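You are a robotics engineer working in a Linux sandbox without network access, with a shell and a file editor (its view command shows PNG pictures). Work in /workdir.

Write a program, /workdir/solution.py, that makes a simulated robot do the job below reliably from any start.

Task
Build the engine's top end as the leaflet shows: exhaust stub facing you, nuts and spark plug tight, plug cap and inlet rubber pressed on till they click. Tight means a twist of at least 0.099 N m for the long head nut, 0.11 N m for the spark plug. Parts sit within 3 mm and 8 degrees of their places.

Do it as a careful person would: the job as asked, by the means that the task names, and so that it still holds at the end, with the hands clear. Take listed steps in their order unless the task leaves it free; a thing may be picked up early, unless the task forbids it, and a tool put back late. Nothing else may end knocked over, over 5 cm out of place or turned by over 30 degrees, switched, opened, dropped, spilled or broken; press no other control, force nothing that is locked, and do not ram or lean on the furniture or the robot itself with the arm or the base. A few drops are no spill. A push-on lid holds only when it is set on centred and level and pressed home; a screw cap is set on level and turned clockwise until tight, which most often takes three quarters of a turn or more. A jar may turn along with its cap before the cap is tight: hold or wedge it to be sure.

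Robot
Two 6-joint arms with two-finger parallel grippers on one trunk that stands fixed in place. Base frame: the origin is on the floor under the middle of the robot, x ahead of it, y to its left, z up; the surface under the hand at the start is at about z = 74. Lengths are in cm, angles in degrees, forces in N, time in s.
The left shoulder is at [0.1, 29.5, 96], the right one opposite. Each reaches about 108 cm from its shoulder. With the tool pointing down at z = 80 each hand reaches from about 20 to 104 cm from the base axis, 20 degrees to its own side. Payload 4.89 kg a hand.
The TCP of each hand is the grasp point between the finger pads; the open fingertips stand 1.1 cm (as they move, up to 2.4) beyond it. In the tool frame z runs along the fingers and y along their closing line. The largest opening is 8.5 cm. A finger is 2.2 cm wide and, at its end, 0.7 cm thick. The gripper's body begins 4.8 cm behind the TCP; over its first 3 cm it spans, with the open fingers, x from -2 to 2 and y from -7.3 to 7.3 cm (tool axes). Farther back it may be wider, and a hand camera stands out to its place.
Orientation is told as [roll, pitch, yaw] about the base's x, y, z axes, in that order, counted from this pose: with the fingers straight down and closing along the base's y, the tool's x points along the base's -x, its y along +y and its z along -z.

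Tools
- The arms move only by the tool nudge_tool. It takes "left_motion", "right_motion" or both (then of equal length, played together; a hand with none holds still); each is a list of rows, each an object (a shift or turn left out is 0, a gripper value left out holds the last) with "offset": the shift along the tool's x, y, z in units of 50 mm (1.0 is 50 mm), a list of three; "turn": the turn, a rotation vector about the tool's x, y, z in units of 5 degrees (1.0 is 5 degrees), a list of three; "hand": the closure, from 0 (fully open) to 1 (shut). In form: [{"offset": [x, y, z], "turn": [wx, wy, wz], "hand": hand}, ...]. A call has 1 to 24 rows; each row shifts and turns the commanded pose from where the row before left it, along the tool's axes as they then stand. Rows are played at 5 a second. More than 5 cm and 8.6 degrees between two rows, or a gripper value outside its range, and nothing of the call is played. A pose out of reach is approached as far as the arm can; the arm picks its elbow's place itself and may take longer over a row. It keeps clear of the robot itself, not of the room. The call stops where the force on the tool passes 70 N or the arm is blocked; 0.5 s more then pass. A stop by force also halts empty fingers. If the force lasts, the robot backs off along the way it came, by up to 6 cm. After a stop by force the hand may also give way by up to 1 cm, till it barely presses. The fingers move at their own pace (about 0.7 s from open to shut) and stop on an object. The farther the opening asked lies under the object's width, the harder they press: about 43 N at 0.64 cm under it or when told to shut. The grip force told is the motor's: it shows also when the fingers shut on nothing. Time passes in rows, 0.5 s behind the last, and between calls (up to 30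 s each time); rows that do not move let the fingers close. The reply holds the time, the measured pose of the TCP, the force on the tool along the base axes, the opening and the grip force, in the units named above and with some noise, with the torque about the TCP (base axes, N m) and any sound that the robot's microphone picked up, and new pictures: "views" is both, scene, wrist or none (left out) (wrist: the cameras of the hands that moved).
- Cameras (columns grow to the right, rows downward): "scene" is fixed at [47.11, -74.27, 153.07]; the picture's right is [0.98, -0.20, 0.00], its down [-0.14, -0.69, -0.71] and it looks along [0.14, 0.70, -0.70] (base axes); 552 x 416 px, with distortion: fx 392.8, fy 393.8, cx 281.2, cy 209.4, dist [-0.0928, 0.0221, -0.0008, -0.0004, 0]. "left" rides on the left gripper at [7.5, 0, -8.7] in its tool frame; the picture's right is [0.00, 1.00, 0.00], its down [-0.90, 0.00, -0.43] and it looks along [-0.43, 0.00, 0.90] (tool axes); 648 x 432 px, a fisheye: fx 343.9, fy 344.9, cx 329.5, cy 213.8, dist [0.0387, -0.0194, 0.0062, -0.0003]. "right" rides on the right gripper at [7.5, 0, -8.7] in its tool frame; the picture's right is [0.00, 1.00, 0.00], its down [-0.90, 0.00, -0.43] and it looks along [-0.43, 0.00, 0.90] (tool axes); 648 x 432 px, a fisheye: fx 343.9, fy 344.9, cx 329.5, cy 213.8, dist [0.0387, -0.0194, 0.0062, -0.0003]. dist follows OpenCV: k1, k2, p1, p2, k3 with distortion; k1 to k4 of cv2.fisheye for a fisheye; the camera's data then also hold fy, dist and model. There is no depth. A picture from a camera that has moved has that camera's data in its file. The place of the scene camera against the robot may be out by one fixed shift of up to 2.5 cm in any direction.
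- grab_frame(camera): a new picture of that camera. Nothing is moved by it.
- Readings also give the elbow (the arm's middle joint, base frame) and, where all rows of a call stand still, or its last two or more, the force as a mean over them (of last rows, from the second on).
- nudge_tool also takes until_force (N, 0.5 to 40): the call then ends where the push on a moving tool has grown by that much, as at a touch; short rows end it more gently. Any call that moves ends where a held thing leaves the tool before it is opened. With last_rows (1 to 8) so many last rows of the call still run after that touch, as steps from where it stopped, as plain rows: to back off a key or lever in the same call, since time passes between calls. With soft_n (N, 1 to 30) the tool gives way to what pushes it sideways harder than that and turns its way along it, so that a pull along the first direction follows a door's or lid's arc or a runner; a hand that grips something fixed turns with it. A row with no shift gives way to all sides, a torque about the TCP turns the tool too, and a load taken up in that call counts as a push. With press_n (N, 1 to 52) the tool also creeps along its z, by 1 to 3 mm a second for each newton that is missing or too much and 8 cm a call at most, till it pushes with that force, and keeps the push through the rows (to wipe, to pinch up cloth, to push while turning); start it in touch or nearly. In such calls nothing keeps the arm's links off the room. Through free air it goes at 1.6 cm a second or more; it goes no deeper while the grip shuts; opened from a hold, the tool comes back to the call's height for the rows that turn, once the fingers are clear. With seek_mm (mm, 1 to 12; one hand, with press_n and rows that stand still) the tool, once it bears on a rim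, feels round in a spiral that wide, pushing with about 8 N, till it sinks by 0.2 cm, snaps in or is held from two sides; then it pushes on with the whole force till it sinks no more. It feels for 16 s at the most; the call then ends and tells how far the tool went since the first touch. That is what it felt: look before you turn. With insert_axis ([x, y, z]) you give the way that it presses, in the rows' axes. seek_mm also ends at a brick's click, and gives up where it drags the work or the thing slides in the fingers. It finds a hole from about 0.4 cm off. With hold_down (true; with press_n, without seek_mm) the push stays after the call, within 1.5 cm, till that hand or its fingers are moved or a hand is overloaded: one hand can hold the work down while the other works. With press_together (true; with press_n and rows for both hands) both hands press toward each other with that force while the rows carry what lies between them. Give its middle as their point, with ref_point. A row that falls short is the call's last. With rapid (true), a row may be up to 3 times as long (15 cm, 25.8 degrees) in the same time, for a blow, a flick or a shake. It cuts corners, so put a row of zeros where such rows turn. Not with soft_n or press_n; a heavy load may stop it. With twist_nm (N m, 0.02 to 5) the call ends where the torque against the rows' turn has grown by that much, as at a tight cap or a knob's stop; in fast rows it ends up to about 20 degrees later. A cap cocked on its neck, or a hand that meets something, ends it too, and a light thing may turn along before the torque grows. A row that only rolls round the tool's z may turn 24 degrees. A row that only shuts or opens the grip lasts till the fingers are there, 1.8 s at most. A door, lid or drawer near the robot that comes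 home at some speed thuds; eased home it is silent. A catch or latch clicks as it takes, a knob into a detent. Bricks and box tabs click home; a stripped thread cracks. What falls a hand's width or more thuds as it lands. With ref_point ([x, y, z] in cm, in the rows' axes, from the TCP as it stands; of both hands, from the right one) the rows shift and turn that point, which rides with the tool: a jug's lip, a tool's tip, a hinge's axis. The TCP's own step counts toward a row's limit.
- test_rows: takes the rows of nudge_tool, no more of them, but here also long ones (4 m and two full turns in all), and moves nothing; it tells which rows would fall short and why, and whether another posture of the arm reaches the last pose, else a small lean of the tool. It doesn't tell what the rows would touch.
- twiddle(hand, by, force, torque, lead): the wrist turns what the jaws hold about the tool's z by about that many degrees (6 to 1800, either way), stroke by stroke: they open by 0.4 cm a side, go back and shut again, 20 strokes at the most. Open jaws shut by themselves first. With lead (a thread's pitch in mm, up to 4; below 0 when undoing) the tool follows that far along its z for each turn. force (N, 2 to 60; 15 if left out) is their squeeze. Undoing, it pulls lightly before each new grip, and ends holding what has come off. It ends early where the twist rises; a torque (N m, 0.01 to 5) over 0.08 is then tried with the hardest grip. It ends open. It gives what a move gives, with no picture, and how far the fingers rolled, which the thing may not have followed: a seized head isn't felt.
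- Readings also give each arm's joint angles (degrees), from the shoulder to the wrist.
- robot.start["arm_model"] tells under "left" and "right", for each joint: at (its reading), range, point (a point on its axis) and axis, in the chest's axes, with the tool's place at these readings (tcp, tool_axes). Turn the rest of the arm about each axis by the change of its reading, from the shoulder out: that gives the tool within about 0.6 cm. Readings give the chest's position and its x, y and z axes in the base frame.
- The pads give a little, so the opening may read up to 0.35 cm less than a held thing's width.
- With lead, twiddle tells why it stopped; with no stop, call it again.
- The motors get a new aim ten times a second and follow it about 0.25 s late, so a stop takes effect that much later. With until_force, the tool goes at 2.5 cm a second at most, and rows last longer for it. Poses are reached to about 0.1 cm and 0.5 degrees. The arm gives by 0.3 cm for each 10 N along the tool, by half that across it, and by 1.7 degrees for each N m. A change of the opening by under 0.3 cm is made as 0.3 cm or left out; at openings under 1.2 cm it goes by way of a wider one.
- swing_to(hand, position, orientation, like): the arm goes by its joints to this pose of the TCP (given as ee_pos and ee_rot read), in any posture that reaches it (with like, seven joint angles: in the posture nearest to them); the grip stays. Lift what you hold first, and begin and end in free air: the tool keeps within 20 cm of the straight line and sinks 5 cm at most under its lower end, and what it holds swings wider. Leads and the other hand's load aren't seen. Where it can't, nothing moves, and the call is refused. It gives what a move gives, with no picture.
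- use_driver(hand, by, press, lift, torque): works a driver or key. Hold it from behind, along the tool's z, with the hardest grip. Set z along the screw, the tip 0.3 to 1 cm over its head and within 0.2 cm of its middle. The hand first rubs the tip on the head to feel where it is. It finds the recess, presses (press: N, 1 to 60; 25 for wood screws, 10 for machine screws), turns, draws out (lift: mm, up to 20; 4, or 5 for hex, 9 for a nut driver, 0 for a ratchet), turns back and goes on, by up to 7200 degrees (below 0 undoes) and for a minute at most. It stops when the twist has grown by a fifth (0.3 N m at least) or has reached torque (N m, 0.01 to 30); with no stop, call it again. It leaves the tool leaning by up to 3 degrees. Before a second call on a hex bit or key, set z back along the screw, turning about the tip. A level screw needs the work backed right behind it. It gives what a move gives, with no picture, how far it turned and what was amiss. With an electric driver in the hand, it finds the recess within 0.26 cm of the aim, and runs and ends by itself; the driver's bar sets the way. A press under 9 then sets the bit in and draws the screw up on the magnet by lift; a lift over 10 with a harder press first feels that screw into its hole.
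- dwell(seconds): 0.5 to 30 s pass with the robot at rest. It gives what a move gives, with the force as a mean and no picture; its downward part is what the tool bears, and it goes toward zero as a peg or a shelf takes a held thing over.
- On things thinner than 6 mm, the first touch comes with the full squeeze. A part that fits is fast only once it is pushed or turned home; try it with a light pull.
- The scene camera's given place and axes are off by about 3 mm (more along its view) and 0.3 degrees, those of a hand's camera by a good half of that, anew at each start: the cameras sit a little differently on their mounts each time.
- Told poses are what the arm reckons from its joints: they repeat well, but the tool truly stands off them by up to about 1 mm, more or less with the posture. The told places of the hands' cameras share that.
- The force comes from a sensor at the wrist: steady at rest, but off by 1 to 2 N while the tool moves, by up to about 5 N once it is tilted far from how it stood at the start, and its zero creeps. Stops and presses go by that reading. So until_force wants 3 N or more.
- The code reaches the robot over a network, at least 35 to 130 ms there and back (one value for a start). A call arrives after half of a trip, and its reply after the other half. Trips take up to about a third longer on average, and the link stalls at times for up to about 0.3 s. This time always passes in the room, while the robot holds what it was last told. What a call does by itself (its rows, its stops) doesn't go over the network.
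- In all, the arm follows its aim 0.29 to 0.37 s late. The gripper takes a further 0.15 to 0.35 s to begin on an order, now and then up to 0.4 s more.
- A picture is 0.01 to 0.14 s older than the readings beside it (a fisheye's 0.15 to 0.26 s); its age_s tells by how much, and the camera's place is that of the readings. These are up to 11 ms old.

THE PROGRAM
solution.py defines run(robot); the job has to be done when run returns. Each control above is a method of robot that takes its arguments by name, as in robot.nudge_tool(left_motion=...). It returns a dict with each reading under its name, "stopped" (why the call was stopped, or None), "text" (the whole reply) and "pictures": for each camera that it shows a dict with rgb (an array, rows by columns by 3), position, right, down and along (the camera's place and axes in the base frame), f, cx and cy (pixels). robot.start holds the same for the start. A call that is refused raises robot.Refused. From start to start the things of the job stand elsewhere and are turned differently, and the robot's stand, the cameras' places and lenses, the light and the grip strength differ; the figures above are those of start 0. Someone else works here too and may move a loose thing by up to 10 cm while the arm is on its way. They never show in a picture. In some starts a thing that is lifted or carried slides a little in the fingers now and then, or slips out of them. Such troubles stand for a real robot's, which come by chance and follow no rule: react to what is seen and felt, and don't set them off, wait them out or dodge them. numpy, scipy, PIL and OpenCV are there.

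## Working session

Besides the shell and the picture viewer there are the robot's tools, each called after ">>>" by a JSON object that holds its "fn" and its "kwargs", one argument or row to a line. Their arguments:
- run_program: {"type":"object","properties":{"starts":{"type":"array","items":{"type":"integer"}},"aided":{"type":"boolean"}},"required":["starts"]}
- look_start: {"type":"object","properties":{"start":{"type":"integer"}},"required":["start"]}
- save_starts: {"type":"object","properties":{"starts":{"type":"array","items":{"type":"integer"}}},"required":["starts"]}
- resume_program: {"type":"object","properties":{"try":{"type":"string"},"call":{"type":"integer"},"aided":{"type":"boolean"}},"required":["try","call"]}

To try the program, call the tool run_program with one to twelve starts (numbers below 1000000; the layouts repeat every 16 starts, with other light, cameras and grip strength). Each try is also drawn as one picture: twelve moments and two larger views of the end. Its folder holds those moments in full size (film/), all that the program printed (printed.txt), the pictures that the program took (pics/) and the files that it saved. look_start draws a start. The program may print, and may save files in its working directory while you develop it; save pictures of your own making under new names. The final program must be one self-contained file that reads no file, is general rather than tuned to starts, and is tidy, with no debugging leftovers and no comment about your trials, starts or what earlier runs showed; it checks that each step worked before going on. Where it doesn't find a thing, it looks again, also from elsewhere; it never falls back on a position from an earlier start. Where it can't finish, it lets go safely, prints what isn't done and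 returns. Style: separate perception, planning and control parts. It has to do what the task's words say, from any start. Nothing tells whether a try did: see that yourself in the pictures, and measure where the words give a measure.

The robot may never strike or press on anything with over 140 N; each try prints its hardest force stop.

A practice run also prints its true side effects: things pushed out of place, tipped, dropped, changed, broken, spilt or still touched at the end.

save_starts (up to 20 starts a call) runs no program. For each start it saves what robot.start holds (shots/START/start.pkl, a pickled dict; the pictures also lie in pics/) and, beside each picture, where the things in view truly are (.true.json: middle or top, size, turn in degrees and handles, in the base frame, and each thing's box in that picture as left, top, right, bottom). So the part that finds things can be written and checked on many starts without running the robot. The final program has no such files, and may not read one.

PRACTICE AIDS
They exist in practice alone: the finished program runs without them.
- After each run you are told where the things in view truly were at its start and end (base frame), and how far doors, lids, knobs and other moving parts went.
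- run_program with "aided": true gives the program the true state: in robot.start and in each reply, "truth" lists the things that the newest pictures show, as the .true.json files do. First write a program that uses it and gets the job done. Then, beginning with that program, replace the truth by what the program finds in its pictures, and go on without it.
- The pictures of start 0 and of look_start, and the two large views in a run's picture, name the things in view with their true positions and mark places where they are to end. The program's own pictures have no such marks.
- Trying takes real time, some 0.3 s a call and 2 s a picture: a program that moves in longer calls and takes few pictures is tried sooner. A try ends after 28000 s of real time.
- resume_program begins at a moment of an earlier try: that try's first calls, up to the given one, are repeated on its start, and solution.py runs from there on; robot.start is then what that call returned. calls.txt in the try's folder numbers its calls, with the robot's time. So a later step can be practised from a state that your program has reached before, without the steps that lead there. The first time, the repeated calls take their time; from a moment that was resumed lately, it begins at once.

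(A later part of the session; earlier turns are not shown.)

```bash
cd /workdir; cat src/b_shapes.py; cat src/g_scout.py; cat src/e_plan2_sight.py
```

```text
# ======================================================================================
# What the hand and the things of the job look like
# ======================================================================================

DOWN = pose(axes=np.diag([-1.0, 1.0, -1.0]))
CAMERA_MOUNT = pose((7.5, 0, -8.7)) @ turn(Y, -25.5) @ turn(Z, 90)
FULL_OPENING = 8.53


def fingertip(width):
    """How far the fingertips stand beyond the TCP at this opening."""
    return float(np.interp(width, [0, 1.7, 2.5, 3.4, 4.25, 5.4, 6.44, 7.5, 8.53],
                           [2.42, 2.44, 2.41, 2.35, 2.26, 2.08, 1.85, 1.53, 1.1]))


def open_pad_edges():
    """The sharp edges of the fully open fingers, against which a hand camera's seat is measured."""
    lines = []
    for s in (-1, 1):
        lines += [Line((1.1, s * 4.421, -2.5), (1.1, s * 4.421, 0.6), X, s * Y, -1),
                  Line((1.1, s * 4.935, -2.5), (1.1, s * 4.935, -0.4), X, s * Y, 1),
                  Line((1.1, s * 4.515, -2.584), (1.1, s * 4.815, -2.584), X, -Z, 1),
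                  Line((-1.1, s * 4.275, -2.3), (-1.1, s * 4.275, 0.6), X, -s * Y, -1),
                  Line((-0.7, s * 4.265, 1.153), (0.7, s * 4.265, 1.153), X, Z, -1),
                  Line((1.0, s * 4.315, 0.964), (1.0, s * 4.515, 0.964), X, Z, -1)]
    return Shape(lines, 0.05)


@functools.lru_cache(maxsize=None)
def hand_shape(width):
    """The fingers, their links and the gripper's body as the hand's own camera sees them."""
    tip, half = fingertip(width), width / 2
    pieces = [Prism(rectangle(-2.0, 2.0, -7.3, 7.3), -9.0, -5.6, edges='')]
    for s in (-1, 1):
        pieces += [Prism(rectangle(-1.1, 1.1, *sorted((s * half, s * (half + 0.75)))), tip - 3.75, tip, edges=''),
                   Prism(rectangle(-0.8, 0.8, *sorted((s * half, s * (half + 1.4)))), tip - 4.5, tip - 0.6, edges=''),
                   Prism(rectangle(-1.95, 1.95, *sorted((s * (half + 0.2), s * (half + 3.4)))), -8.0, tip - 3.7, edges='')]
    return Shape(pieces)


def hand_spheres(width):
    """Spheres (x, y, z, radius in the tool frame) that cover the fingers, the gripper and its camera."""
    tip, half = fingertip(width), width / 2
    finger = [(x, half + 0.38, tip - 0.38 - 0.7 * k, 0.38) for x in (-0.72, 0, 0.72) for k in range(5)]
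    finger += [(x, half + y, tip, 0.0) for x in (-1.1, 1.1) for y in (0, 0.75)]
    finger += [(0, half + 0.7, tip - 1.4, 0.8), (0, half + 0.9, tip - 2.6, 0.95), (0, half + 1.4, tip - 4.0, 1.3),
               (0, half + 2.4, tip - 5.2, 1.3), (0, 5.7, -6.9, 1.4), (0, 5.6, -8.6, 1.4)]
    finger += [(x, (half + 0.75) * k + 1.3 * (1 - k), (tip - 4.45) * k - 7.7 * (1 - k), 0.8)
               for x in (-1.2, 1.2) for k in (1, 0.7, 0.4)]
    finger += [(0, 1.3, -6.8, 2.0), (0, 3.6, -7.3, 2.0)]
    body = [(0, 0, -11.2, 4.1), (0, 0, -15, 4.5), (4.5, 0, -10.5, 2.0), (7.9, 0, -9.7, 2.4)]
    return np.array(finger + [(x, -y, z, r) for x, y, z, r in finger] + body, float)


STUDS = [(-2.9, 2.9), (2.9, -2.9), (2.9, 2.9), (-2.9, -2.9)]
DOWEL_STUDS = STUDS[:2]
STUD_TOP, DECK, PISTON_TOP = 23.67, 13.8, 18.65
SPIGOT, SPIGOT_TOP, SPIGOT_FOOT = (0.0, -9.82), 13.19, 12.0
PLATE_TOP, BOARD_TOP, RAIL_TOP = 0.78, 0.9, 1.7
PLATE = rectangle(-6.03, 6.03, -14.87, 7.85)
WASHER_SPOTS = (-8.25, -2.75, 2.75, 8.25)
LEAFLET_LEAN = 61.6


def engine_shape():
    """The crankcase on its plate; the origin is on the table under the piston."""
    def along_x(y, z):
        return shift(0, y, z) @ turn(Y, 90)
    pieces = [Prism(rounded_square(8.84, 1.0), DECK - 0.6, DECK, edges='t'),
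              Prism(circle(1.96), DECK, PISTON_TOP, edges='ts'),
              Prism(circle(1.05, *SPIGOT), SPIGOT_FOOT, SPIGOT_TOP, edges='ts'), Mark(circle(0.86, *SPIGOT), SPIGOT_TOP),
              Prism(circle(2.05, *SPIGOT), SPIGOT_FOOT - 1.5, SPIGOT_FOOT, edges=''),
              Prism(PLATE, 0, PLATE_TOP, edges='t'),
              Prism(rectangle(-4.1, 4.1, -4.1, 4.1), 8, DECK - 0.6, edges=''),
              Prism(circle(5.8), -4.0, 4.0, place=along_x(0, 7.13), edges='s'),
              Prism(circle(4.4), -4.95, 4.95, place=along_x(0, 7.13), edges='tb', tone=-1),
              Prism(circle(4.6), -3.4, 3.4, place=along_x(-8.67, 6.68))]
    for stud in STUDS:
        pieces += [Prism(circle(0.37, *stud, 16), DECK, STUD_TOP - 0.35, edges='s'),
                   Prism(circle(0.37, *stud, 16), STUD_TOP - 0.35, STUD_TOP, taper=0.81, edges='ts')]
    return Shape(pieces)


def board_shape():
    """The board with the washers' rail, on whose middle the origin lies."""
    pegs = [(7.0, y, 0.28) for y in WASHER_SPOTS] + [(-6.45, 2.9, 0.28), (-6.45, 8.4, 0.28), (14.55, 2.0, 0.45)]
    return Shape([Prism(rectangle(-10.5, 18.55, -12, 12), 0, BOARD_TOP, edges='t'),
                  Prism(rectangle(-0.39, 0.39, -10, 10), BOARD_TOP, RAIL_TOP, edges='t'),
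                  Prism(rectangle(13.3, 15.8, 7.25, 9.75), BOARD_TOP, 2.5, edges='ts'), Mark(circle(0.71, 14.55, 8.5), 2.5)]
                 + [Prism(circle(r, x, y, 8), BOARD_TOP, RAIL_TOP, edges='') for x, y, r in pegs], 0.5)


def rack_shape():
    return Shape([Prism(rectangle(-6, 6, -13.5, 13.5), 0, BOARD_TOP, edges='t')]
                 + [Prism(rectangle(x - 0.38, x + 0.38, -12.5, 12.5), BOARD_TOP, RAIL_TOP, edges='t') for x in (-1.6, 1.6)], 0.5)


def leaflet_shape():
    """The leaflet on its stand; the origin is the middle of its lower edge."""
    return Shape([Prism(rectangle(0, 30.6, -21.2, 21.2), -6, 0, place=turn(Y, -LEAFLET_LEAN), tone=1, edges='t')], 1.0)


def gasket_shape(side, bore, hole, tone):
    return Shape([Prism(rounded_square(side, 1.0), 0, 0.2, tone=tone, edges='t'), Mark(circle(bore), 0.2, -tone)]
                 + [Mark(circle(hole, *stud), 0.2) for stud in STUDS])


def barrel_shape():
    stub = shift(z=2.7) @ turn(Y, -90)
    return Shape([Prism(rounded_square(8.05, 1.05), 6.65, 6.8, tone=1, edges='t'), Mark(circle(2.0), 6.8),
                  Prism(rounded_square(9.6, 1.27), 0.2, 6.65, edges='t'),
                  Prism(circle(1.65), 6.7, 7.3, place=stub), Prism(circle(1.35), 4.8, 6.7, place=stub, edges='s')]
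                 + [Mark(circle(0.58, *stud), 6.8) for stud in STUDS])


def head_shape():
    pieces = [Prism(rounded_square(9.6, 1.2), 0, 1.2), Prism(circle(1.4), 1.2, 2.56, edges='ts'), Mark(circle(0.71), 2.56)]
    pieces += [Mark(circle(0.44, *stud), 1.2) for stud in STUDS]
    for s in (-1, 1):
        fins = [rectangle(-3.67, 3.67, s * 4.5 - 0.12, s * 4.5 + 0.12)]
        fins += [rectangle(*sorted((s * 2.0, s * 4.68)), y - 0.12, y + 0.12) for y in (-1.2, 0, 1.2)]
        pieces += [Prism(fin, 1.2, 2.54, edges='ts') for fin in fins]
    return Shape(pieces)


def tube_shape(outline, bore, height, tone, squash=(1, 1)):
    inner = circle(bore) * squash
    return Shape([Prism(outline * squash, 0, height, tone=tone), Mark(inner, height, 0), Mark(inner, 0, 0, facing=-1)], 0.1)


def washer_shape():
    return Shape([Prism(circle(0.89), 0, 0.2, edges='t'), Mark(circle(0.45), 0.2, 0)], 0.1)


def cap_shape():
    return Shape([Prism(circle(1.03), 0, 4.24, tone=1, edges='bs'), Mark(circle(0.63), 0, facing=-1),
                  Prism(circle(1.03), 4.24, 4.8, taper=0.54, tone=1, edges='ts')], 0.1)


def plug_shape():
    return Shape([Prism(circle(0.5), 0, 0.3, taper=1.32, edges='bs'), Prism(circle(0.66), 0.3, 1.2, edges='s'),
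                  Prism(circle(0.95), 1.2, 1.65, edges='bs'), Prism(hexagon(2.1), 1.65, 2.6),
                  Prism(circle(0.57), 2.6, 5.2, tone=1, edges='ts'), Prism(circle(0.15, corners=12), 5.2, 5.9, edges='ts')], 0.1)


def lying(length, radius):
    """The pose of a rod that lies along x, from the spot under its middle."""
    return shift(z=radius) @ turn(Y, 90) @ shift(z=-length / 2)


@dataclass(frozen=True, eq=False)
class Kind:
    """A sort of thing. Its origin is the middle of the end that goes on first, and z points up once it is fitted."""
    name: str
    shape: Shape
    cue: callable                     # how like it a colour (light, red, yellow) is, from 0 to 1
    patch: np.ndarray                 # the outline of that colour from above ...
    patch_height: float               # ... at this height
    yaws: range                       # the turns in which that outline is tried
    period: float = 360.0             # the thing looks the same when turned by this much
    height: float = 0.0               # given for the parts
    radius: float = 0.0               # given for the small parts, which may lie on their sides
    tint: tuple = (0.33, 0.34, 0.33)  # the colour channel in which its edges' tones hold


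def blue(light, red, yellow):
    return ramp(-red - yellow, 0.25, 0.5)


def wooden(light, red, yellow):
    return ramp(np.maximum(yellow, -red), 0.05, 0.14) * ramp(light, -0.15, 0.05)


def bright(light, red, yellow):
    return ramp(light, 0.1, 0.5) * ramp(-yellow, -0.12, 0.02)


def steely(light, red, yellow):
    return ramp(light - 2 * yellow, -0.2, 0.6)


def dark(light, red, yellow):
    return ramp(-light, 0.1, 0.8) * ramp(yellow, -0.28, -0.14)


def speck(light, red, yellow):
    dents = cv2.morphologyEx(light, cv2.MORPH_BLACKHAT, cv2.getStructuringElement(cv2.MORPH_ELLIPSE, (17, 17)))
    return ramp(cv2.dilate(dents, np.ones((3, 3))), 0.1, 0.7) * ramp(yellow, -0.32, -0.18)


def green(light, red, yellow):
    return ramp(0.7 * yellow - red, 0.2, 0.4)


def coppery(light, red, yellow):
    orange = ramp(red, 0.14, 0.3) * ramp(yellow - red, -0.15, 0)
    return np.maximum(orange, ramp(light - yellow, 0.1, 0.5) * ramp(red, -0.03, 0.01))


def greyish(light, red, yellow):
    return (np.abs(light) < 0.4) & (np.abs(red) < 0.06) & (np.abs(yellow) < 0.08)


def brassy(light, red, yellow):
    return ramp(yellow - 1.5 * np.maximum(red - 0.12, 0), 0.24, 0.45)


def scarlet(light, red, yellow):
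    return ramp(red, 0.45, 0.7)


ROUND, SQUARE, OBLONG, FACING = range(1), range(0, 90, 6), range(0, 180, 15), range(-20, 21, 4)
ENGINE = Kind('crankcase', engine_shape(), blue, PLATE, PLATE_TOP, FACING)
LEAFLET = Kind('leaflet', leaflet_shape(), bright, rectangle(0, 2, -21.2, 21.2), 0.3, FACING)
BOARD = Kind('washer board', board_shape(), wooden, rectangle(-10.5, 18.55, -12, 12), BOARD_TOP, range(0, 360, 4))
RACK = Kind('gasket rack', rack_shape(), wooden, rectangle(-6, 6, -13.5, 13.5), BOARD_TOP, range(0, 180, 4), 180)
GREEN = Kind('green gasket', gasket_shape(8.8, 2.15, 0.635, 1), green, rounded_square(8.8, 1), 0.2, SQUARE, 90, 0.2, 0, (-1, 1, 0))
COPPER = Kind('copper gasket', gasket_shape(8.0, 2.05, 0.446, 0), coppery, rounded_square(8, 1), 0.2, SQUARE, 90, 0.2)
BARREL = Kind('barrel', barrel_shape(), bright, rounded_square(8.05, 1), 6.8, SQUARE, 360, 6.8)
HEAD = Kind('head', head_shape(), bright, rounded_square(9.6, 1.2), 1.2, SQUARE, 180, 2.56)
WASHER = Kind('washer', washer_shape(), steely, circle(0.9), 0.2, ROUND, 1, 0.2)
RUBBER = Kind('inlet rubber', tube_shape(circle(1.8), 1.23, 3.0, -1), dark, circle(1.8), 1.8, ROUND, 1, 3.0, 1.8)
SQUEEZED_RUBBER = tube_shape(circle(1.8), 1.23, 3.0, -1, (1, 0.89))
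DOWEL = Kind('dowel', tube_shape(circle(0.59), 0.425, 1.6, 0), speck, circle(0.7), 0.7, ROUND, 1, 1.6, 0.59)
NUT = Kind('head nut', tube_shape(hexagon(1.3), 0.4, 2.8, 1), brassy, rectangle(-1.4, 1.4, -0.7, 0.7), 0.7, OBLONG, 60,
           2.8, 0.65, (0.5, 0.5, -1))
PLUG = Kind('spark plug', plug_shape(), bright, rectangle(-1.7, 1.7, -0.6, 0.6), 1.1, OBLONG, 60, 5.9, 1.05)
CAP = Kind('plug cap', cap_shape(), scarlet, rectangle(-2.4, 2.4, -1, 1), 1.1, OBLONG, 1, 4.8, 1.03, (1, -0.5, -0.5))


@dataclass(frozen=True, eq=False)
class Place:
    """Where a part belongs on the crankcase. The heights are those of the part's foot."""
    kind: Kind
    spot: tuple
    entry: float     # here it meets what guides it
    release: float   # here it is let go
    seat: float      # here it is home
    slack: float     # this much above `release` it is as good as down


MIDDLE = (0.0, 0.0)
LEAFLET_STEPS = [Place(RUBBER, SPIGOT, SPIGOT_TOP, SPIGOT_FOOT, SPIGOT_FOOT, 0.75),
                 *(Place(DOWEL, stud, STUD_TOP, 14.7, 13.3, 0.5) for stud in DOWEL_STUDS),
                 Place(GREEN, MIDDLE, STUD_TOP, PISTON_TOP + 0.45, DECK, 0.5),
                 Place(BARREL, MIDDLE, STUD_TOP, 13.9, 14.0, 0.5),
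                 Place(COPPER, MIDDLE, STUD_TOP, 21.15, 20.8, 0.3),
                 Place(HEAD, MIDDLE, STUD_TOP, 20.9, 21.0, 0.4),
                 *(Place(WASHER, stud, STUD_TOP, 22.65, 22.2, 0.35) for stud in STUDS),
                 *(Place(NUT, stud, STUD_TOP, 22.9, 22.4, 0.45) for stud in STUDS),
                 Place(PLUG, MIDDLE, 23.56, 22.6, 22.36, 0.65),
                 Place(CAP, MIDDLE, 28.26, 25.0, 25.0, 1.5)]


# ======================================================================================
# Control: taking the pictures that perception needs
# ======================================================================================

TABLE = 74.0
STOCK = {ENGINE: 1, LEAFLET: 1, BOARD: 1, RACK: 1, BARREL: 1, HEAD: 1, GREEN: 1, COPPER: 1,
         RUBBER: 1, CAP: 1, NUT: 4, PLUG: 1, WASHER: 4, DOWEL: 2}


class Scout:
    """Looks for things with the hand cameras and keeps the world up to date."""

    AREA = (-34, -68), (34, 52)
    OUTLOOKS = {'left': [((-16, 0), (-26, 4)), ((14, 4), (8, 14)), ((6, 26), (0, 30)), ((-16, 26), (-24, 28))],
                'right': [((-16, -16), (-24, -18)), ((14, -10), (8, -20)), ((8, -40), (0, -42)), ((-16, -40), (-24, -42))]}

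    def __init__(self, crew):
        self.crew, self.world = crew, crew.world
        self.guesses, self.blanks = [], []
        self.surveys = 0

    def view_from(self, arm, target, eyes, costs, floor=None):
        planner = self.crew.planner(arm, [FULL_OPENING], self.world.things, floor)
        tools = vantages(planner, arm.mount, arm.joints, target, eyes, costs, self.world.relief())
        self.crew.travel(arm, tools, FULL_OPENING, floor)
        return arm.look()

    def close_views(self, arm, target, distance, taken=()):
        """Two views of a point from different sides."""
        views = []
        for _ in range(2):
            views.append(self.view_from(arm, target, *close_eyes(target, distance, [*taken, *views])))
        return views

    def overviews(self, middle):
        """Views from high up that cover the table round `middle`; each survey takes them from other places."""
        aside = 9 * min(self.surveys, 1) * level(130 * self.surveys)
        offsets = lattice(15, 5, (-3, 0, 4))
        self.surveys += 1
        views = []
        for arm in self.crew.arms:
            for target, eye in self.OUTLOOKS[arm.side]:
                with contextlib.suppress(Setback):
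                    views.append((arm, self.view_from(arm, middle + (*target, 0), middle + (*eye, 40) + aside + offsets,
                                                      np.linalg.norm(offsets, axis=1) / 12, self.world.table + 27.5)))
        return views

    def begin(self):
        """Measures the cameras' seats and finds the crankcase, and then all else."""
        views = [(arm, arm.look()) for arm in self.crew.arms]
        middle = np.r_[np.mean([arm.kinematics.points[0][:2] for arm in self.crew.arms], 0) + (68, 0), self.world.table]
        engines = detect(ENGINE, Mosaic([view for _, view in views], middle[:2] - 33, middle[:2] + 33, self.world.table), self.world, 1)
        if engines and engines[0].belief > 0.05:
            middle = engines[0].pose[:3, 3]
        for _ in range(3):
            views += self.overviews(middle)
            for arm in self.crew.arms:
                own = [view for bearer, view in views if bearer is arm]
                arm.mount = measure_mount([view for view in own if view.width > FULL_OPENING - 0.2] or own)
                for view in own:
                    view.seat(arm.mount)
            self.take_stock([view for _, view in views], middle, STOCK)
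            if self.world.loose(ENGINE):
                return
        raise Setback('the crankcase was not found')

    def take_stock(self, views, middle, kinds):
        """Finds anew the loose things of these kinds; the less likely finds are kept as guesses."""
        world = self.world
        world.things = [thing for thing in world.things if thing.fitted or thing.kind not in kinds]
        self.guesses = [thing for thing in self.guesses if thing.kind not in kinds]
        mosaic = Mosaic(views, *(middle[:2] + self.AREA), world.table)
        world.outline = mosaic.table_outline(world.table)
        for kind in kinds:
            wanted = STOCK[kind] - sum(thing.kind is kind for thing in world.things)
            found = detect(kind, mosaic, world, wanted + (4 if kind.radius or kind is WASHER else 1)) if wanted > 0 else []
            for thing in found:
                thing.contrast *= 0.4 ** sum(other is kind and flat_distance(spot, thing.middle) < 1.2 for other, spot in self.blanks)
                if not kind.height:
                    thing.pose = upright((*thing.pose[:2, 3], world.table), heading(thing.pose[:3, 0]))
            found = sorted((thing for thing in found if thing.belief > 0.04), key=lambda thing: -thing.belief)
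            world.things += found[:wanted]
            self.guesses += found[wanted:]

    def candidates(self, kind):
        """Loose things that may be of this kind, the likeliest first; looks again if none is known."""
        guesses = [thing for thing in self.guesses if thing.kind is kind and thing.belief > 0.1]
        if guesses and not self.world.loose(kind):
            self.guesses.remove(guesses[0])
            self.world.things.append(guesses[0])
        if not self.world.loose(kind):
            middle = self.world.engine[:3, 3]
            self.take_stock([view for _, view in self.overviews(middle)], middle, [kind for kind in STOCK if kind.height])
        if not self.world.loose(kind):
            raise Setback(f'no {kind.name} was found')
        return sorted(self.world.loose(kind), key=lambda thing: -thing.belief)

    def close_up(self, arm, thing):
        """Looks closely at a thing, or for it nearby if it has been moved; gives it as it is now."""
        world, views = self.world, []
        for _ in range(4):
            views += self.close_views(arm, thing.middle, (19 if thing.small else 25) + 3 * len(views), views)
            world.things.remove(thing)
            mosaic = Mosaic(views, thing.middle[:2] - 17, thing.middle[:2] + 17, world.table)
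            found = min(filter(is_sure, detect(thing.kind, mosaic, world, 3)), default=None,
                        key=lambda other: flat_distance(other.middle, thing.middle) - 30 * other.belief)
            if not found and len(views) > 2:
                self.blanks.append((thing.kind, thing.middle))
                break
            world.things.append(found or thing)
            if found and flat_distance(found.middle, thing.middle) < 2.5:
                return found
            if found:
                thing, views = found, []
        raise Setback(f'the {thing.kind.name} is not where it seemed to be')


# ======================================================================================
# Planning: where to look from
# ======================================================================================

def camera_poses(eyes, target, aside=6.0):
    """Camera poses at each eye, in every roll, with the target a little off the middle, away from the fingers."""
    cameras = []
    for eye in eyes:
        ahead = unit(target - eye)
        for roll in range(0, 360, 30):
            right = unit(np.cross(level(roll), ahead))
            cameras.append(pose(eye, np.c_[right, np.cross(ahead, right), ahead]))
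    return np.array(cameras) @ turn(X, -aside)


def vantages(planner, mount, joints, target, eyes, costs, hiders=()):
    """Tool poses from which the camera has a free sight of the target, the handiest first."""
    eyes, costs = np.asarray(eyes), np.asarray(costs, float)
    rim = target + np.r_[[np.zeros(3)], np.c_[circle(0.9, corners=4), np.zeros(4)]]
    costs = costs + [3 * np.mean(hidden_by(hiders, rim, eye)) for eye in eyes]
    tools = camera_poses(eyes, target) @ inverse(mount)
    postures = planner.kinematics.solve(tools)
    costs = np.repeat(costs, len(tools) // len(eyes)) + np.linalg.norm((postures - joints) * Planner.WEIGHTS, axis=1) / 200
    order = [i for i in np.argsort(costs) if np.isfinite(costs[i])]
    for first in range(0, len(order), 40):
        batch = order[first:first + 40]
        yield from (tools[i] for i, room in zip(batch, planner.clearance(postures[batch])) if room >= 2.0)


def close_eyes(target, distance, taken):
    """Places for the camera round a target, with their costs; those far from the views already taken are cheap."""
    eyes, costs = [], []
    for farther, slant, bearing in itertools.product((0, 4, 9), (12, 25, 38, 50), range(0, 360, 30)):
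        way = apply(turn(level(bearing), slant), Z)
        apart = min((angle_between(way, view.eye - target) for view in taken), default=90)
        eyes.append(target + (distance + farther) * way)
        costs.append(farther / 10 + abs(slant - 25) / 50 + max(0, 38 - apart) / 12)
    return eyes, costs
```

```bash
cd /workdir; cat src/d_find.py; cat dev/trace.py; cat build.py
```

```text
# ======================================================================================
# Perception: finding the things of the job
# ======================================================================================

def measure_mount(views):
    """The camera's pose in the tool frame, from pictures that show the fully open fingers."""
    fitter = EdgeFitter(open_pad_edges(), views, riding=True, hand=False)
    rough = fitter.search([np.eye(4)], lattice(0.5, 0.05, (-0.4, -0.2, 0, 0.2, 0.4)), 1.0)[0][1]
    fit = fitter.refine(rough, (0.3, 0.3, 0.3, 0.15, 0.15, 0.15), (3, 2, 2, 1.5), about=CAMERA_MOUNT[:3, 3])
    return inverse(fit.pose) @ inverse(views[0].tool) @ views[0].camera


@dataclass(eq=False)
class Thing:
    kind: Kind
    pose: np.ndarray
    contrast: float = 1.0  # how its colour stands out
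    support: float = 1.0   # the share of its edges that were seen
    fitted: bool = False

    @property
    def belief(self):
        return self.contrast * self.support

    @property
    def small(self):
        """Whether it is light enough to give way to a finger."""
        return not self.fitted and (self.kind.radius > 0 or self.kind is WASHER)

    @property
    def middle(self):
        return apply(self.pose, (0, 0, self.kind.height / 2))


class World:
    """What is known of the table and the things on it."""

    def __init__(self, table):
        self.table, self.outline, self.things = table, None, []

    def inland(self, spot):
        """How far a spot lies within the table's outline."""
        return np.inf if self.outline is None else cv2.pointPolygonTest(self.outline, (float(spot[0]), float(spot[1])), True)

    @property
    def engine(self):
        return self.loose(ENGINE)[0].pose

    def loose(self, kind):
        return [thing for thing in self.things if thing.kind is kind and not thing.fitted]

    def placed(self, without=()):
        return [(thing.kind.shape, thing.pose) for thing in self.things if thing not in without]

    def relief(self, without=()):
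        """All that may hide a thing which lies on the table or on a slab."""
        return [(thing.kind.shape.relief if thing.kind in (ENGINE, BOARD, RACK) else thing.kind.shape, thing.pose)
                for thing in self.things if thing not in without]

    def floor(self, spots):
        """The height of the table, or of the slab on it, at these spots (x, y)."""
        spots = np.asarray(spots, float)[..., :2]
        heights = np.full(spots.shape[:-1], self.table)
        for thing in self.things:
            if thing.kind in (ENGINE, BOARD, RACK):
                local = (spots - thing.pose[:2, 3]) @ thing.pose[:2, :2]
                on = np.all((local > thing.kind.patch.min(0)) & (local < thing.kind.patch.max(0)), -1)
                heights = np.where(on, self.table + thing.kind.patch_height, heights)
        return heights


class Mosaic:
    """Views laid onto a level grid, in which patches of a kind's colour are looked for."""

    STEP = 0.25

    def __init__(self, views, low, high, table):
        self.views = views
        self.grid = np.stack(np.meshgrid(*(np.arange(a, b, self.STEP) for a, b in zip(low, high)), indexing='ij'), -1)
        self.hands = [view.covered_by([(hand_shape(view.width), view.tool)]) for view in views]
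        around = pose(np.r_[np.add(low, high) / 2, table])
        self.shades = []
        for view, hand in zip(views, self.hands):
            uv = view.project(apply(around, lattice(45, 1.5)))
            uv = uv[view.inside(uv) & (sample(hand, uv) == 0)]
            self.shades.append(view.shades(np.r_[uv, [view.centre]]))

    def layer(self, cue, heights, hiders):
        """The cue's mean over the views at these heights, and how well each cell is seen (0 to 1)."""
        points = np.dstack([self.grid, np.broadcast_to(heights, self.grid.shape[:2])])
        total, seen = 0.0, 1e-6
        for view, hand, shades in zip(self.views, self.hands, self.shades):
            clear = 1 - cv2.dilate(hand | view.covered_by(hiders), np.ones((3, 3))).astype(np.float32)
            uv = view.project(points)
            weight = sample(clear, uv) * view.inside(uv) * (2000 / np.sum((points - view.eye) ** 2, -1)) ** 1.5
            total = total + weight * sample(cue(*shades.transpose(2, 0, 1)).astype(np.float32), uv)
            seen = seen + weight
        return (total / seen).astype(np.float32), (seen / (seen + 0.3)).astype(np.float32)

    def table_outline(self, table):
        """The rectangle round the largest plain area."""
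        plain = ndimage.binary_opening(self.layer(greyish, table, [])[0] > 0.55, np.ones((9, 9)))
        labels, count = ndimage.label(plain)
        if count:
            cells = self.grid[labels == 1 + np.argmax(np.bincount(labels.flat)[1:])]
            return cv2.boxPoints(cv2.minAreaRect(cells.astype(np.float32)))
        return None

    def patches(self, kind, heights, hiders):
        """Where the kind's patch stands out most from its surroundings, as (contrast, x, y, yaw)."""
        layer, seen = self.layer(kind.cue, heights + kind.patch_height, hiders)
        size = np.linalg.norm(kind.patch, axis=1).max()
        moat = round(0.45 * kind.radius / self.STEP)
        rim = moat + int(np.clip(0.6 * size, 0.75, 1.75) / self.STEP)
        half = int(size / self.STEP) + rim + 1
        bearings = np.degrees(np.arctan2(*np.mgrid[-half:half + 1, -half:half + 1]))
        bands = [np.abs(wrap(bearings - a, 180)) < 23 for a in (0, 45, 90, 135)] if kind.yaws is ROUND else [1]

        def mean(kernel, slack):
            kernel = kernel / kernel.sum()
            return cv2.filter2D(layer * seen, -1, kernel) / (cv2.filter2D(seen, -1, kernel) + slack)
        contrasts = []
        for yaw in kind.yaws:
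            corners = kind.patch @ turn(Z, yaw)[:2, :2].T / self.STEP + half
            inside = cv2.fillConvexPoly(np.zeros(bearings.shape, np.float32), np.round(8 * corners[:, ::-1]).astype(np.int32), 1, shift=3)
            away = ndimage.distance_transform_edt(1 - inside)
            around = ((away > moat + 0.2) & (away < rim + 0.2)).astype(np.float32)
            contrasts.append(mean(inside, 0.15) - np.max([mean(around * band, 0.01) for band in bands], 0))
        best, turned = np.max(contrasts, 0), np.take(kind.yaws, np.argmax(contrasts, 0))
        tops = (best == ndimage.maximum_filter(best, int(max(size, 1.2) / self.STEP) * 2 - 1)) & (best > 0.04)
        return sorted(zip(best[tops], *self.grid[tops].T, turned[tops]), reverse=True)


def rests(kind, world, x, y, yaw):
    """For each way in which a thing may rest on a level floor, its poses with its patch at x, y and turned by yaw."""
    floor = float(world.floor((x, y)))
    if not kind.radius:
        heights = [world.table] if kind.height == 0 else [floor] + [world.table + RAIL_TOP] * (kind.height < 0.5)
        return [[upright((x, y, z), yaw + a) for z in heights for a in np.arange(0, kind.period, 90 if kind.yaws is SQUARE else 360)]]
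    turns = range(0, 180, 20) if kind.yaws is ROUND else (-12, 0, 12)
    ends = (0, 180) if kind in (PLUG, CAP) else (0,)
    on_side = [upright((x, y, floor), yaw + a + end) @ lying(kind.height, kind.radius) for a in turns for end in ends]
    on_end = [upright((x, y, floor), a) for a in np.arange(0, kind.period, 20)]
    return [on_side] if kind is PLUG else [on_side, on_end]


def views_of(point, views, hiders, most):
    """The nearest views that show a point."""
    def shows(view):
        spot = np.array([point])
        return view.inside(view.project(spot), 15)[0] and not view.behind_hand(spot)[0] and not hidden_by(hiders, spot, view.eye)[0]
    return sorted(filter(shows, views), key=lambda view: np.linalg.norm(view.eye - point))[:most]


def best_fit(fitter, starts, reach, freedom, heights=(0.0,)):
    """The best fit that grows from any of the starting poses, each of which may be off by `reach`."""
    pixel = np.mean([np.linalg.norm(view.eye - (view.tool @ starts[0] if fitter.riding else starts[0])[:3, 3]) / view.focal[0]
                     for view in fitter.views])
    blur = 1.5 if reach < 20 * pixel else 3.0
    rough = fitter.search(starts, lattice(reach, max(1.4 * blur * pixel, reach / 14), heights), blur, keep=3)
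    return max((fitter.refine(place, freedom) for score, place in rough if score > 0.8 * rough[0][0] - 1e-9),
               key=lambda fit: fit.support)


def leanings(kind, place):
    """A pose tipped about its middle, a little and a little more, to all sides."""
    middle = pose(apply(place, (0, 0, kind.height / 2)))
    ways = range(0, 360, 45) if place[2, 2] > 0.7 else (heading(place[:3, 2]) + a for a in (90, 270))
    return [place] + [middle @ turn(level(way), lean) @ inverse(middle) @ place for way in ways for lean in (11, 23)]


def fit_loose(kind, views, world, spot, reach, hiders):
    """Fits a thing that rests near spot (x, y, yaw): on a level floor, or leaning if that suits the pictures better."""
    fitter = EdgeFitter(kind.shape, views, kind.tint, hiders)
    fits = [best_fit(fitter, starts, reach, (0.5, 0.5, 0.03, 0.3, 0.3, 8)) for starts in rests(kind, world, *spot)]
    best = max(fits, key=lambda fit: fit.support)
    if kind.radius and best.support < 0.85:
        leaning = max((best_fit(fitter, leanings(kind, fit.pose), 0.6, (0.5, 0.5, 0.4, 8, 8, 8), (-0.6, -0.3, 0, 0.3, 0.6))
                       for fit in fits), key=lambda fit: fit.support)
        if leaning.support > best.support + 0.1 and leaning.pose[2, 3] > world.table:
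            return leaning
    return best


def detect(kind, mosaic, world, most):
    """Things that may be of this kind and are not known yet, the likeliest first."""
    ignored = [thing for thing in world.things if thing.kind in (BOARD, RACK) and kind.height < 0.5]
    hiders = world.relief(ignored)
    heights = world.floor(mosaic.grid) if kind.radius else world.table + (RAIL_TOP if kind.height == 0.2 else 0)
    things = []
    patches = [patch for patch in mosaic.patches(kind, heights, hiders) if kind is LEAFLET or world.inland(patch[1:3]) > 0]
    for contrast, x, y, yaw in patches[:most]:
        views = views_of((x, y, world.floor((x, y)) + kind.patch_height + 0.3), mosaic.views, hiders, 4)
        if views:
            fit = fit_loose(kind, views, world, (x, y, yaw), {ENGINE: 5, LEAFLET: 8}.get(kind, 1.2), hiders)
            thing = Thing(kind, fit.pose, contrast, fit.support)
            if all(shape.distance(apply(inverse(place), [thing.middle]))[0] > 0.7 * kind.radius or not kind.radius for shape, place in hiders):
                things.append(thing)
    return sorted(things, key=lambda thing: -thing.belief)


def is_sure(thing):
    """Whether a find from close views can be trusted."""
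    return thing.support > 0.45 and (thing.belief > 0.1 or not thing.small)


def fit_again(thing, view, world):
    """The fit of a known thing that is seen from a new place, near where it was."""
    fitter = EdgeFitter(thing.kind.shape, [view], thing.kind.tint, world.relief([thing]))
    return best_fit(fitter, [thing.pose], 0.4, (0.2, 0.2, 0.005, 0.1, 0.1, 1))


def fit_held(kind, view, hold):
    """The fit of a held part in the tool frame: near `hold`, unless the picture shows that it has slid."""
    fitter = EdgeFitter(SQUEEZED_RUBBER if kind is RUBBER else kind.shape, [view], kind.tint, riding=True)
    if kind is RUBBER:
        hold = hold @ turn(Z, heading(hold[1]) - 90)
    holds = [hold @ turn(Z, a) for a in ((0, 15, 30, 45) if kind.period == 60 else (0,))]
    steady = max((fitter.refine(place, (0.15, 0.03, 0.01, 0.5, 1, 0.5), (3, 2, 2, 1.5)) for place in holds),
                 key=lambda fit: fit.support)
    pads = shift(z=fingertip(view.width) - 0.5)
    starts = [pads @ turn(Y, a) @ inverse(pads) @ steady.pose for a in range(-24, 25, 6)]
    rough = fitter.search(starts, lattice(1.2, 0.1)[:, [0, 2, 1]], 1.0, keep=3)
    slid = max((fitter.refine(place, (0.3, 0.03, 0.3, 0.5, 5, 0.5)) for _, place in rough), key=lambda fit: fit.support)
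    return slid if slid.support > steady.support + 0.12 else steady


def fit_engine(views, world, hiders=()):
    """The fit of the crankcase with the barrel and the head as far as they are on."""
    body = [thing for thing in world.things if thing.kind is ENGINE or thing.fitted and thing.kind in (BARREL, HEAD)]
    shape = Assembly([(thing.kind.shape, inverse(world.engine) @ thing.pose) for thing in body])
    fitter = EdgeFitter(shape, views, others=world.placed(body) + list(hiders))
    return best_fit(fitter, [world.engine], 0.5, (0.3, 0.3, 0.01, 0.03, 0.03, 0.3))


def fit_on_engine(place, frame, views, world):
    """The fit, in the crankcase's frame, of a part that sits anywhere on its guide; `frame` is its pose at height 0."""
    engine = fit_engine(views, world, [(place.kind.shape, world.engine @ shift(z=place.seat) @ frame)]).pose
    others = [(shape, engine @ inverse(world.engine) @ where) for shape, where in world.placed()]
    fitter = EdgeFitter(place.kind.shape, views, place.kind.tint, others)
    starts = [engine @ shift(z=height) @ frame @ turn(Z, a) for a in ((0, 20, 40) if place.kind.period == 60 else (0,))
              for height in np.arange(place.seat, place.entry + 0.3, 0.25)]
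    rough = fitter.search(starts, lattice(0.1, 0.1), 1.0, keep=3)
    fit = max((fitter.refine(start, (0.1, 0.1, 0.2, 3, 3, 3), (3, 2, 2, 1.5)) for _, start in rough), key=lambda fit: fit.support)
    return replace(fit, pose=inverse(engine) @ fit.pose)


# ---- dev tracing (never part of the final program)
import pickle, time as _time, traceback
np.set_printoptions(precision=2, suppress=True, linewidth=200)
_LOG = open('log.txt', 'w'); _S = {'n': 0, 'views': 0, 'link': None, 'job': None}
def log(*a):
    t = _S['link'].readings.get('time', 0) if _S['link'] else 0
    print('%4d %6.1f' % (_S['n'], t), *a, file=_LOG, flush=True)
def _short(r):
    t = r['text']
    keep = [l for l in t.split('\n') if not any(l.startswith(k) for k in ('left_', 'right_', 'left joints', 'right joints', 'chest', 'time', 'stops'))]
    return ' | '.join(keep).replace("the force on the tool changed by as much as was asked; the commanded pose now lies on the row's line, as far along as the tool got", 'TOUCH')[:260]
_call = Link.call
def call(self, name, **kw):
    _S['link'] = self; r = _call(self, name, **kw); _S['n'] += 1
    side = 'left' if 'left_motion' in kw else 'right' if 'right_motion' in kw else None
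    txt = _short(r) if name != 'grab_frame' else ''
    if side and (len(kw) > 1 or txt or any('hand' in row for row in kw[side + '_motion'])):
        log('   .', side[0], len(kw[side + '_motion']), {k: v for k, v in kw.items() if k not in (side + '_motion', 'insert_axis')} or '', np.array(r[side + '_ee_pos']), 'w', r[side + '_width'], 'g', r[side + '_grasp_force'], 'F', np.array(r[side + '_contact_force']), 'Tz', r[side + '_wrist_torque'][2], txt)
    elif 'heard' in txt: log('   .', name, txt)
    if name == 'grab_frame': _S['pic'] = r['pictures'][kw['camera']]
    return r
Link.call = call
_look = Arm.look
def look(self):
    v = _look(self); _S['views'] += 1; v.n = _S['views']; p = _S['pic']
    d = dict(jpg=cv2.imencode('.png', np.asarray(p['rgb'], np.uint8))[1], f=p['f'], fy=p['fy'], cx=p['cx'], cy=p['cy'], dist=p['dist'], camera=v.camera, tool=v.tool, width=v.width, side=self.side)
    if _S['job']: d['world'] = [(t.kind.name, t.pose, t.fitted) for t in _S['job'].world.things]
    if self.load: d['load'] = self.load.kind.name, self.load.hold
    with open('views.pkl', 'ab') as f: pickle.dump(d, f)
    return v
Arm.look = look
def _pose(p): return '%s z%s y%.0f' % (p[:3, 3], p[:3, 2], heading(p[:3, 0]))
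def _wrap(owner, name, after=None, before=None):
    f = owner[name] if isinstance(owner, dict) else getattr(owner, name)
    def g(*a, **k):
        if before: log(before(*a, **k))
        r = f(*a, **k)
        if after: log(after(r, *a, **k))
        return r
    if isinstance(owner, dict): owner[name] = g
    else: setattr(owner, name, g)
_G = globals()
_wrap(_G, 'detect', lambda r, kind, m, *a: 'detect %s v%s: ' % (kind.name, [v.n for v in m.views][-2:]) + '; '.join('%s c%.2f s%.2f%s' % (t.middle, t.contrast, t.support, ' z%.2f' % t.pose[2, 2] if kind.radius else '') for t in r))
_wrap(_G, 'fit_again', lambda r, t, v, w: 'again v%d s%.2f/%.2f d%s' % (v.n, r.support, t.support, r.pose[:3, 3] - t.pose[:3, 3]))
_wrap(_G, 'fit_held', lambda r, k, v, h: 'held v%d s%.2f n%d d%s a%.1f' % (v.n, r.support, r.count, r.pose[:3, 3] - h[:3, 3], angle_between(r.pose[:3, 2], h[:3, 2])))
_wrap(_G, 'fit_engine', lambda r, vs, w, *a: 'engine v%d s%.2f n%d d%s y%.2f' % (vs[-1].n, r.support, r.count, r.pose[:3, 3] - w.engine[:3, 3], heading(r.pose[:3, 0])))
_wrap(_G, 'fit_on_engine', lambda r, p, f, vs, w: 'ON v%d %s s%.2f n%d off%s lean%.1f' % (vs[-1].n, p.kind.name, r.support, r.count, r.pose[:3, 3] - (*p.spot, p.seat), angle_between(r.pose[:3, 2], Z)))
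_wrap(Job, 'plan', lambda r, j, t, p: 'plan %s %s' % (r[0].side, ('cost %.2f lean %.0f open %.1f direct %s' % (r[1][0].cost, angle_between(r[1][0].tool[:3, 2], -Z), r[1][0].opening, r[2])) if r[1] else 'NONE'))
_wrap(Job, 'install', before=lambda j, p: '==== %s %s' % (p.kind.name, p.spot))
_wrap(Handler, 'aim_at', lambda r, h, arm, p: 'aimed lean %.0f err %s' % (angle_between(arm.tool[:3, 2], -Z), (inverse(r[1]) @ arm.tool @ arm.load.hold)[:3, 3] - (*p.spot, p.entry + .3)))
_wrap(Handler, 'lower', lambda r, h, arm, p, e: 'lowered %s click %s' % ((inverse(e) @ arm.tool @ arm.load.hold)[:3, 3] - (*p.spot, 0), r))
_wrap(Handler, 'put_down', lambda r, *a: 'put down ' + _pose(r.pose))
_wrap(Arm, 'twist', lambda r, *a: 'twist %.3f' % r)
for _n in ('press_on_top', 'press_dowel', 'screw', 'tighten'): _wrap(Fastener, _n, lambda r, *a, n=_n: 'done %s %s' % (n, r), lambda *a, n=_n: '-- ' + n)
_follow = Arm.follow
def follow(self, route, target, width=None):
    try: _follow(self, route, target, width)
    except Setback: log('   route', np.array(route).round(0).tolist(), 'target', _pose(target), 'at', _pose(self.tool), self.joints); raise
Arm.follow = follow
_init = Setback.__init__
def _setback(self, *a): _init(self, *a); log('SETBACK', *a)
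Setback.__init__ = _setback
def run(robot):
    t0 = _time.time(); job = _S['job'] = Job(robot)
    try: job.run()
    except Exception: log(traceback.format_exc()); print(traceback.format_exc()[-700:])
    print('calls', _S['n'], 'views', _S['views'], 'real %.0f cpu %.0f' % (_time.time() - t0, _time.process_time()))
import sys, glob
parts=sorted(glob.glob('/workdir/src/*.py'))+sys.argv[1:]
open('/workdir/solution.py','w').write(''.join(open(p).read() for p in parts))
```

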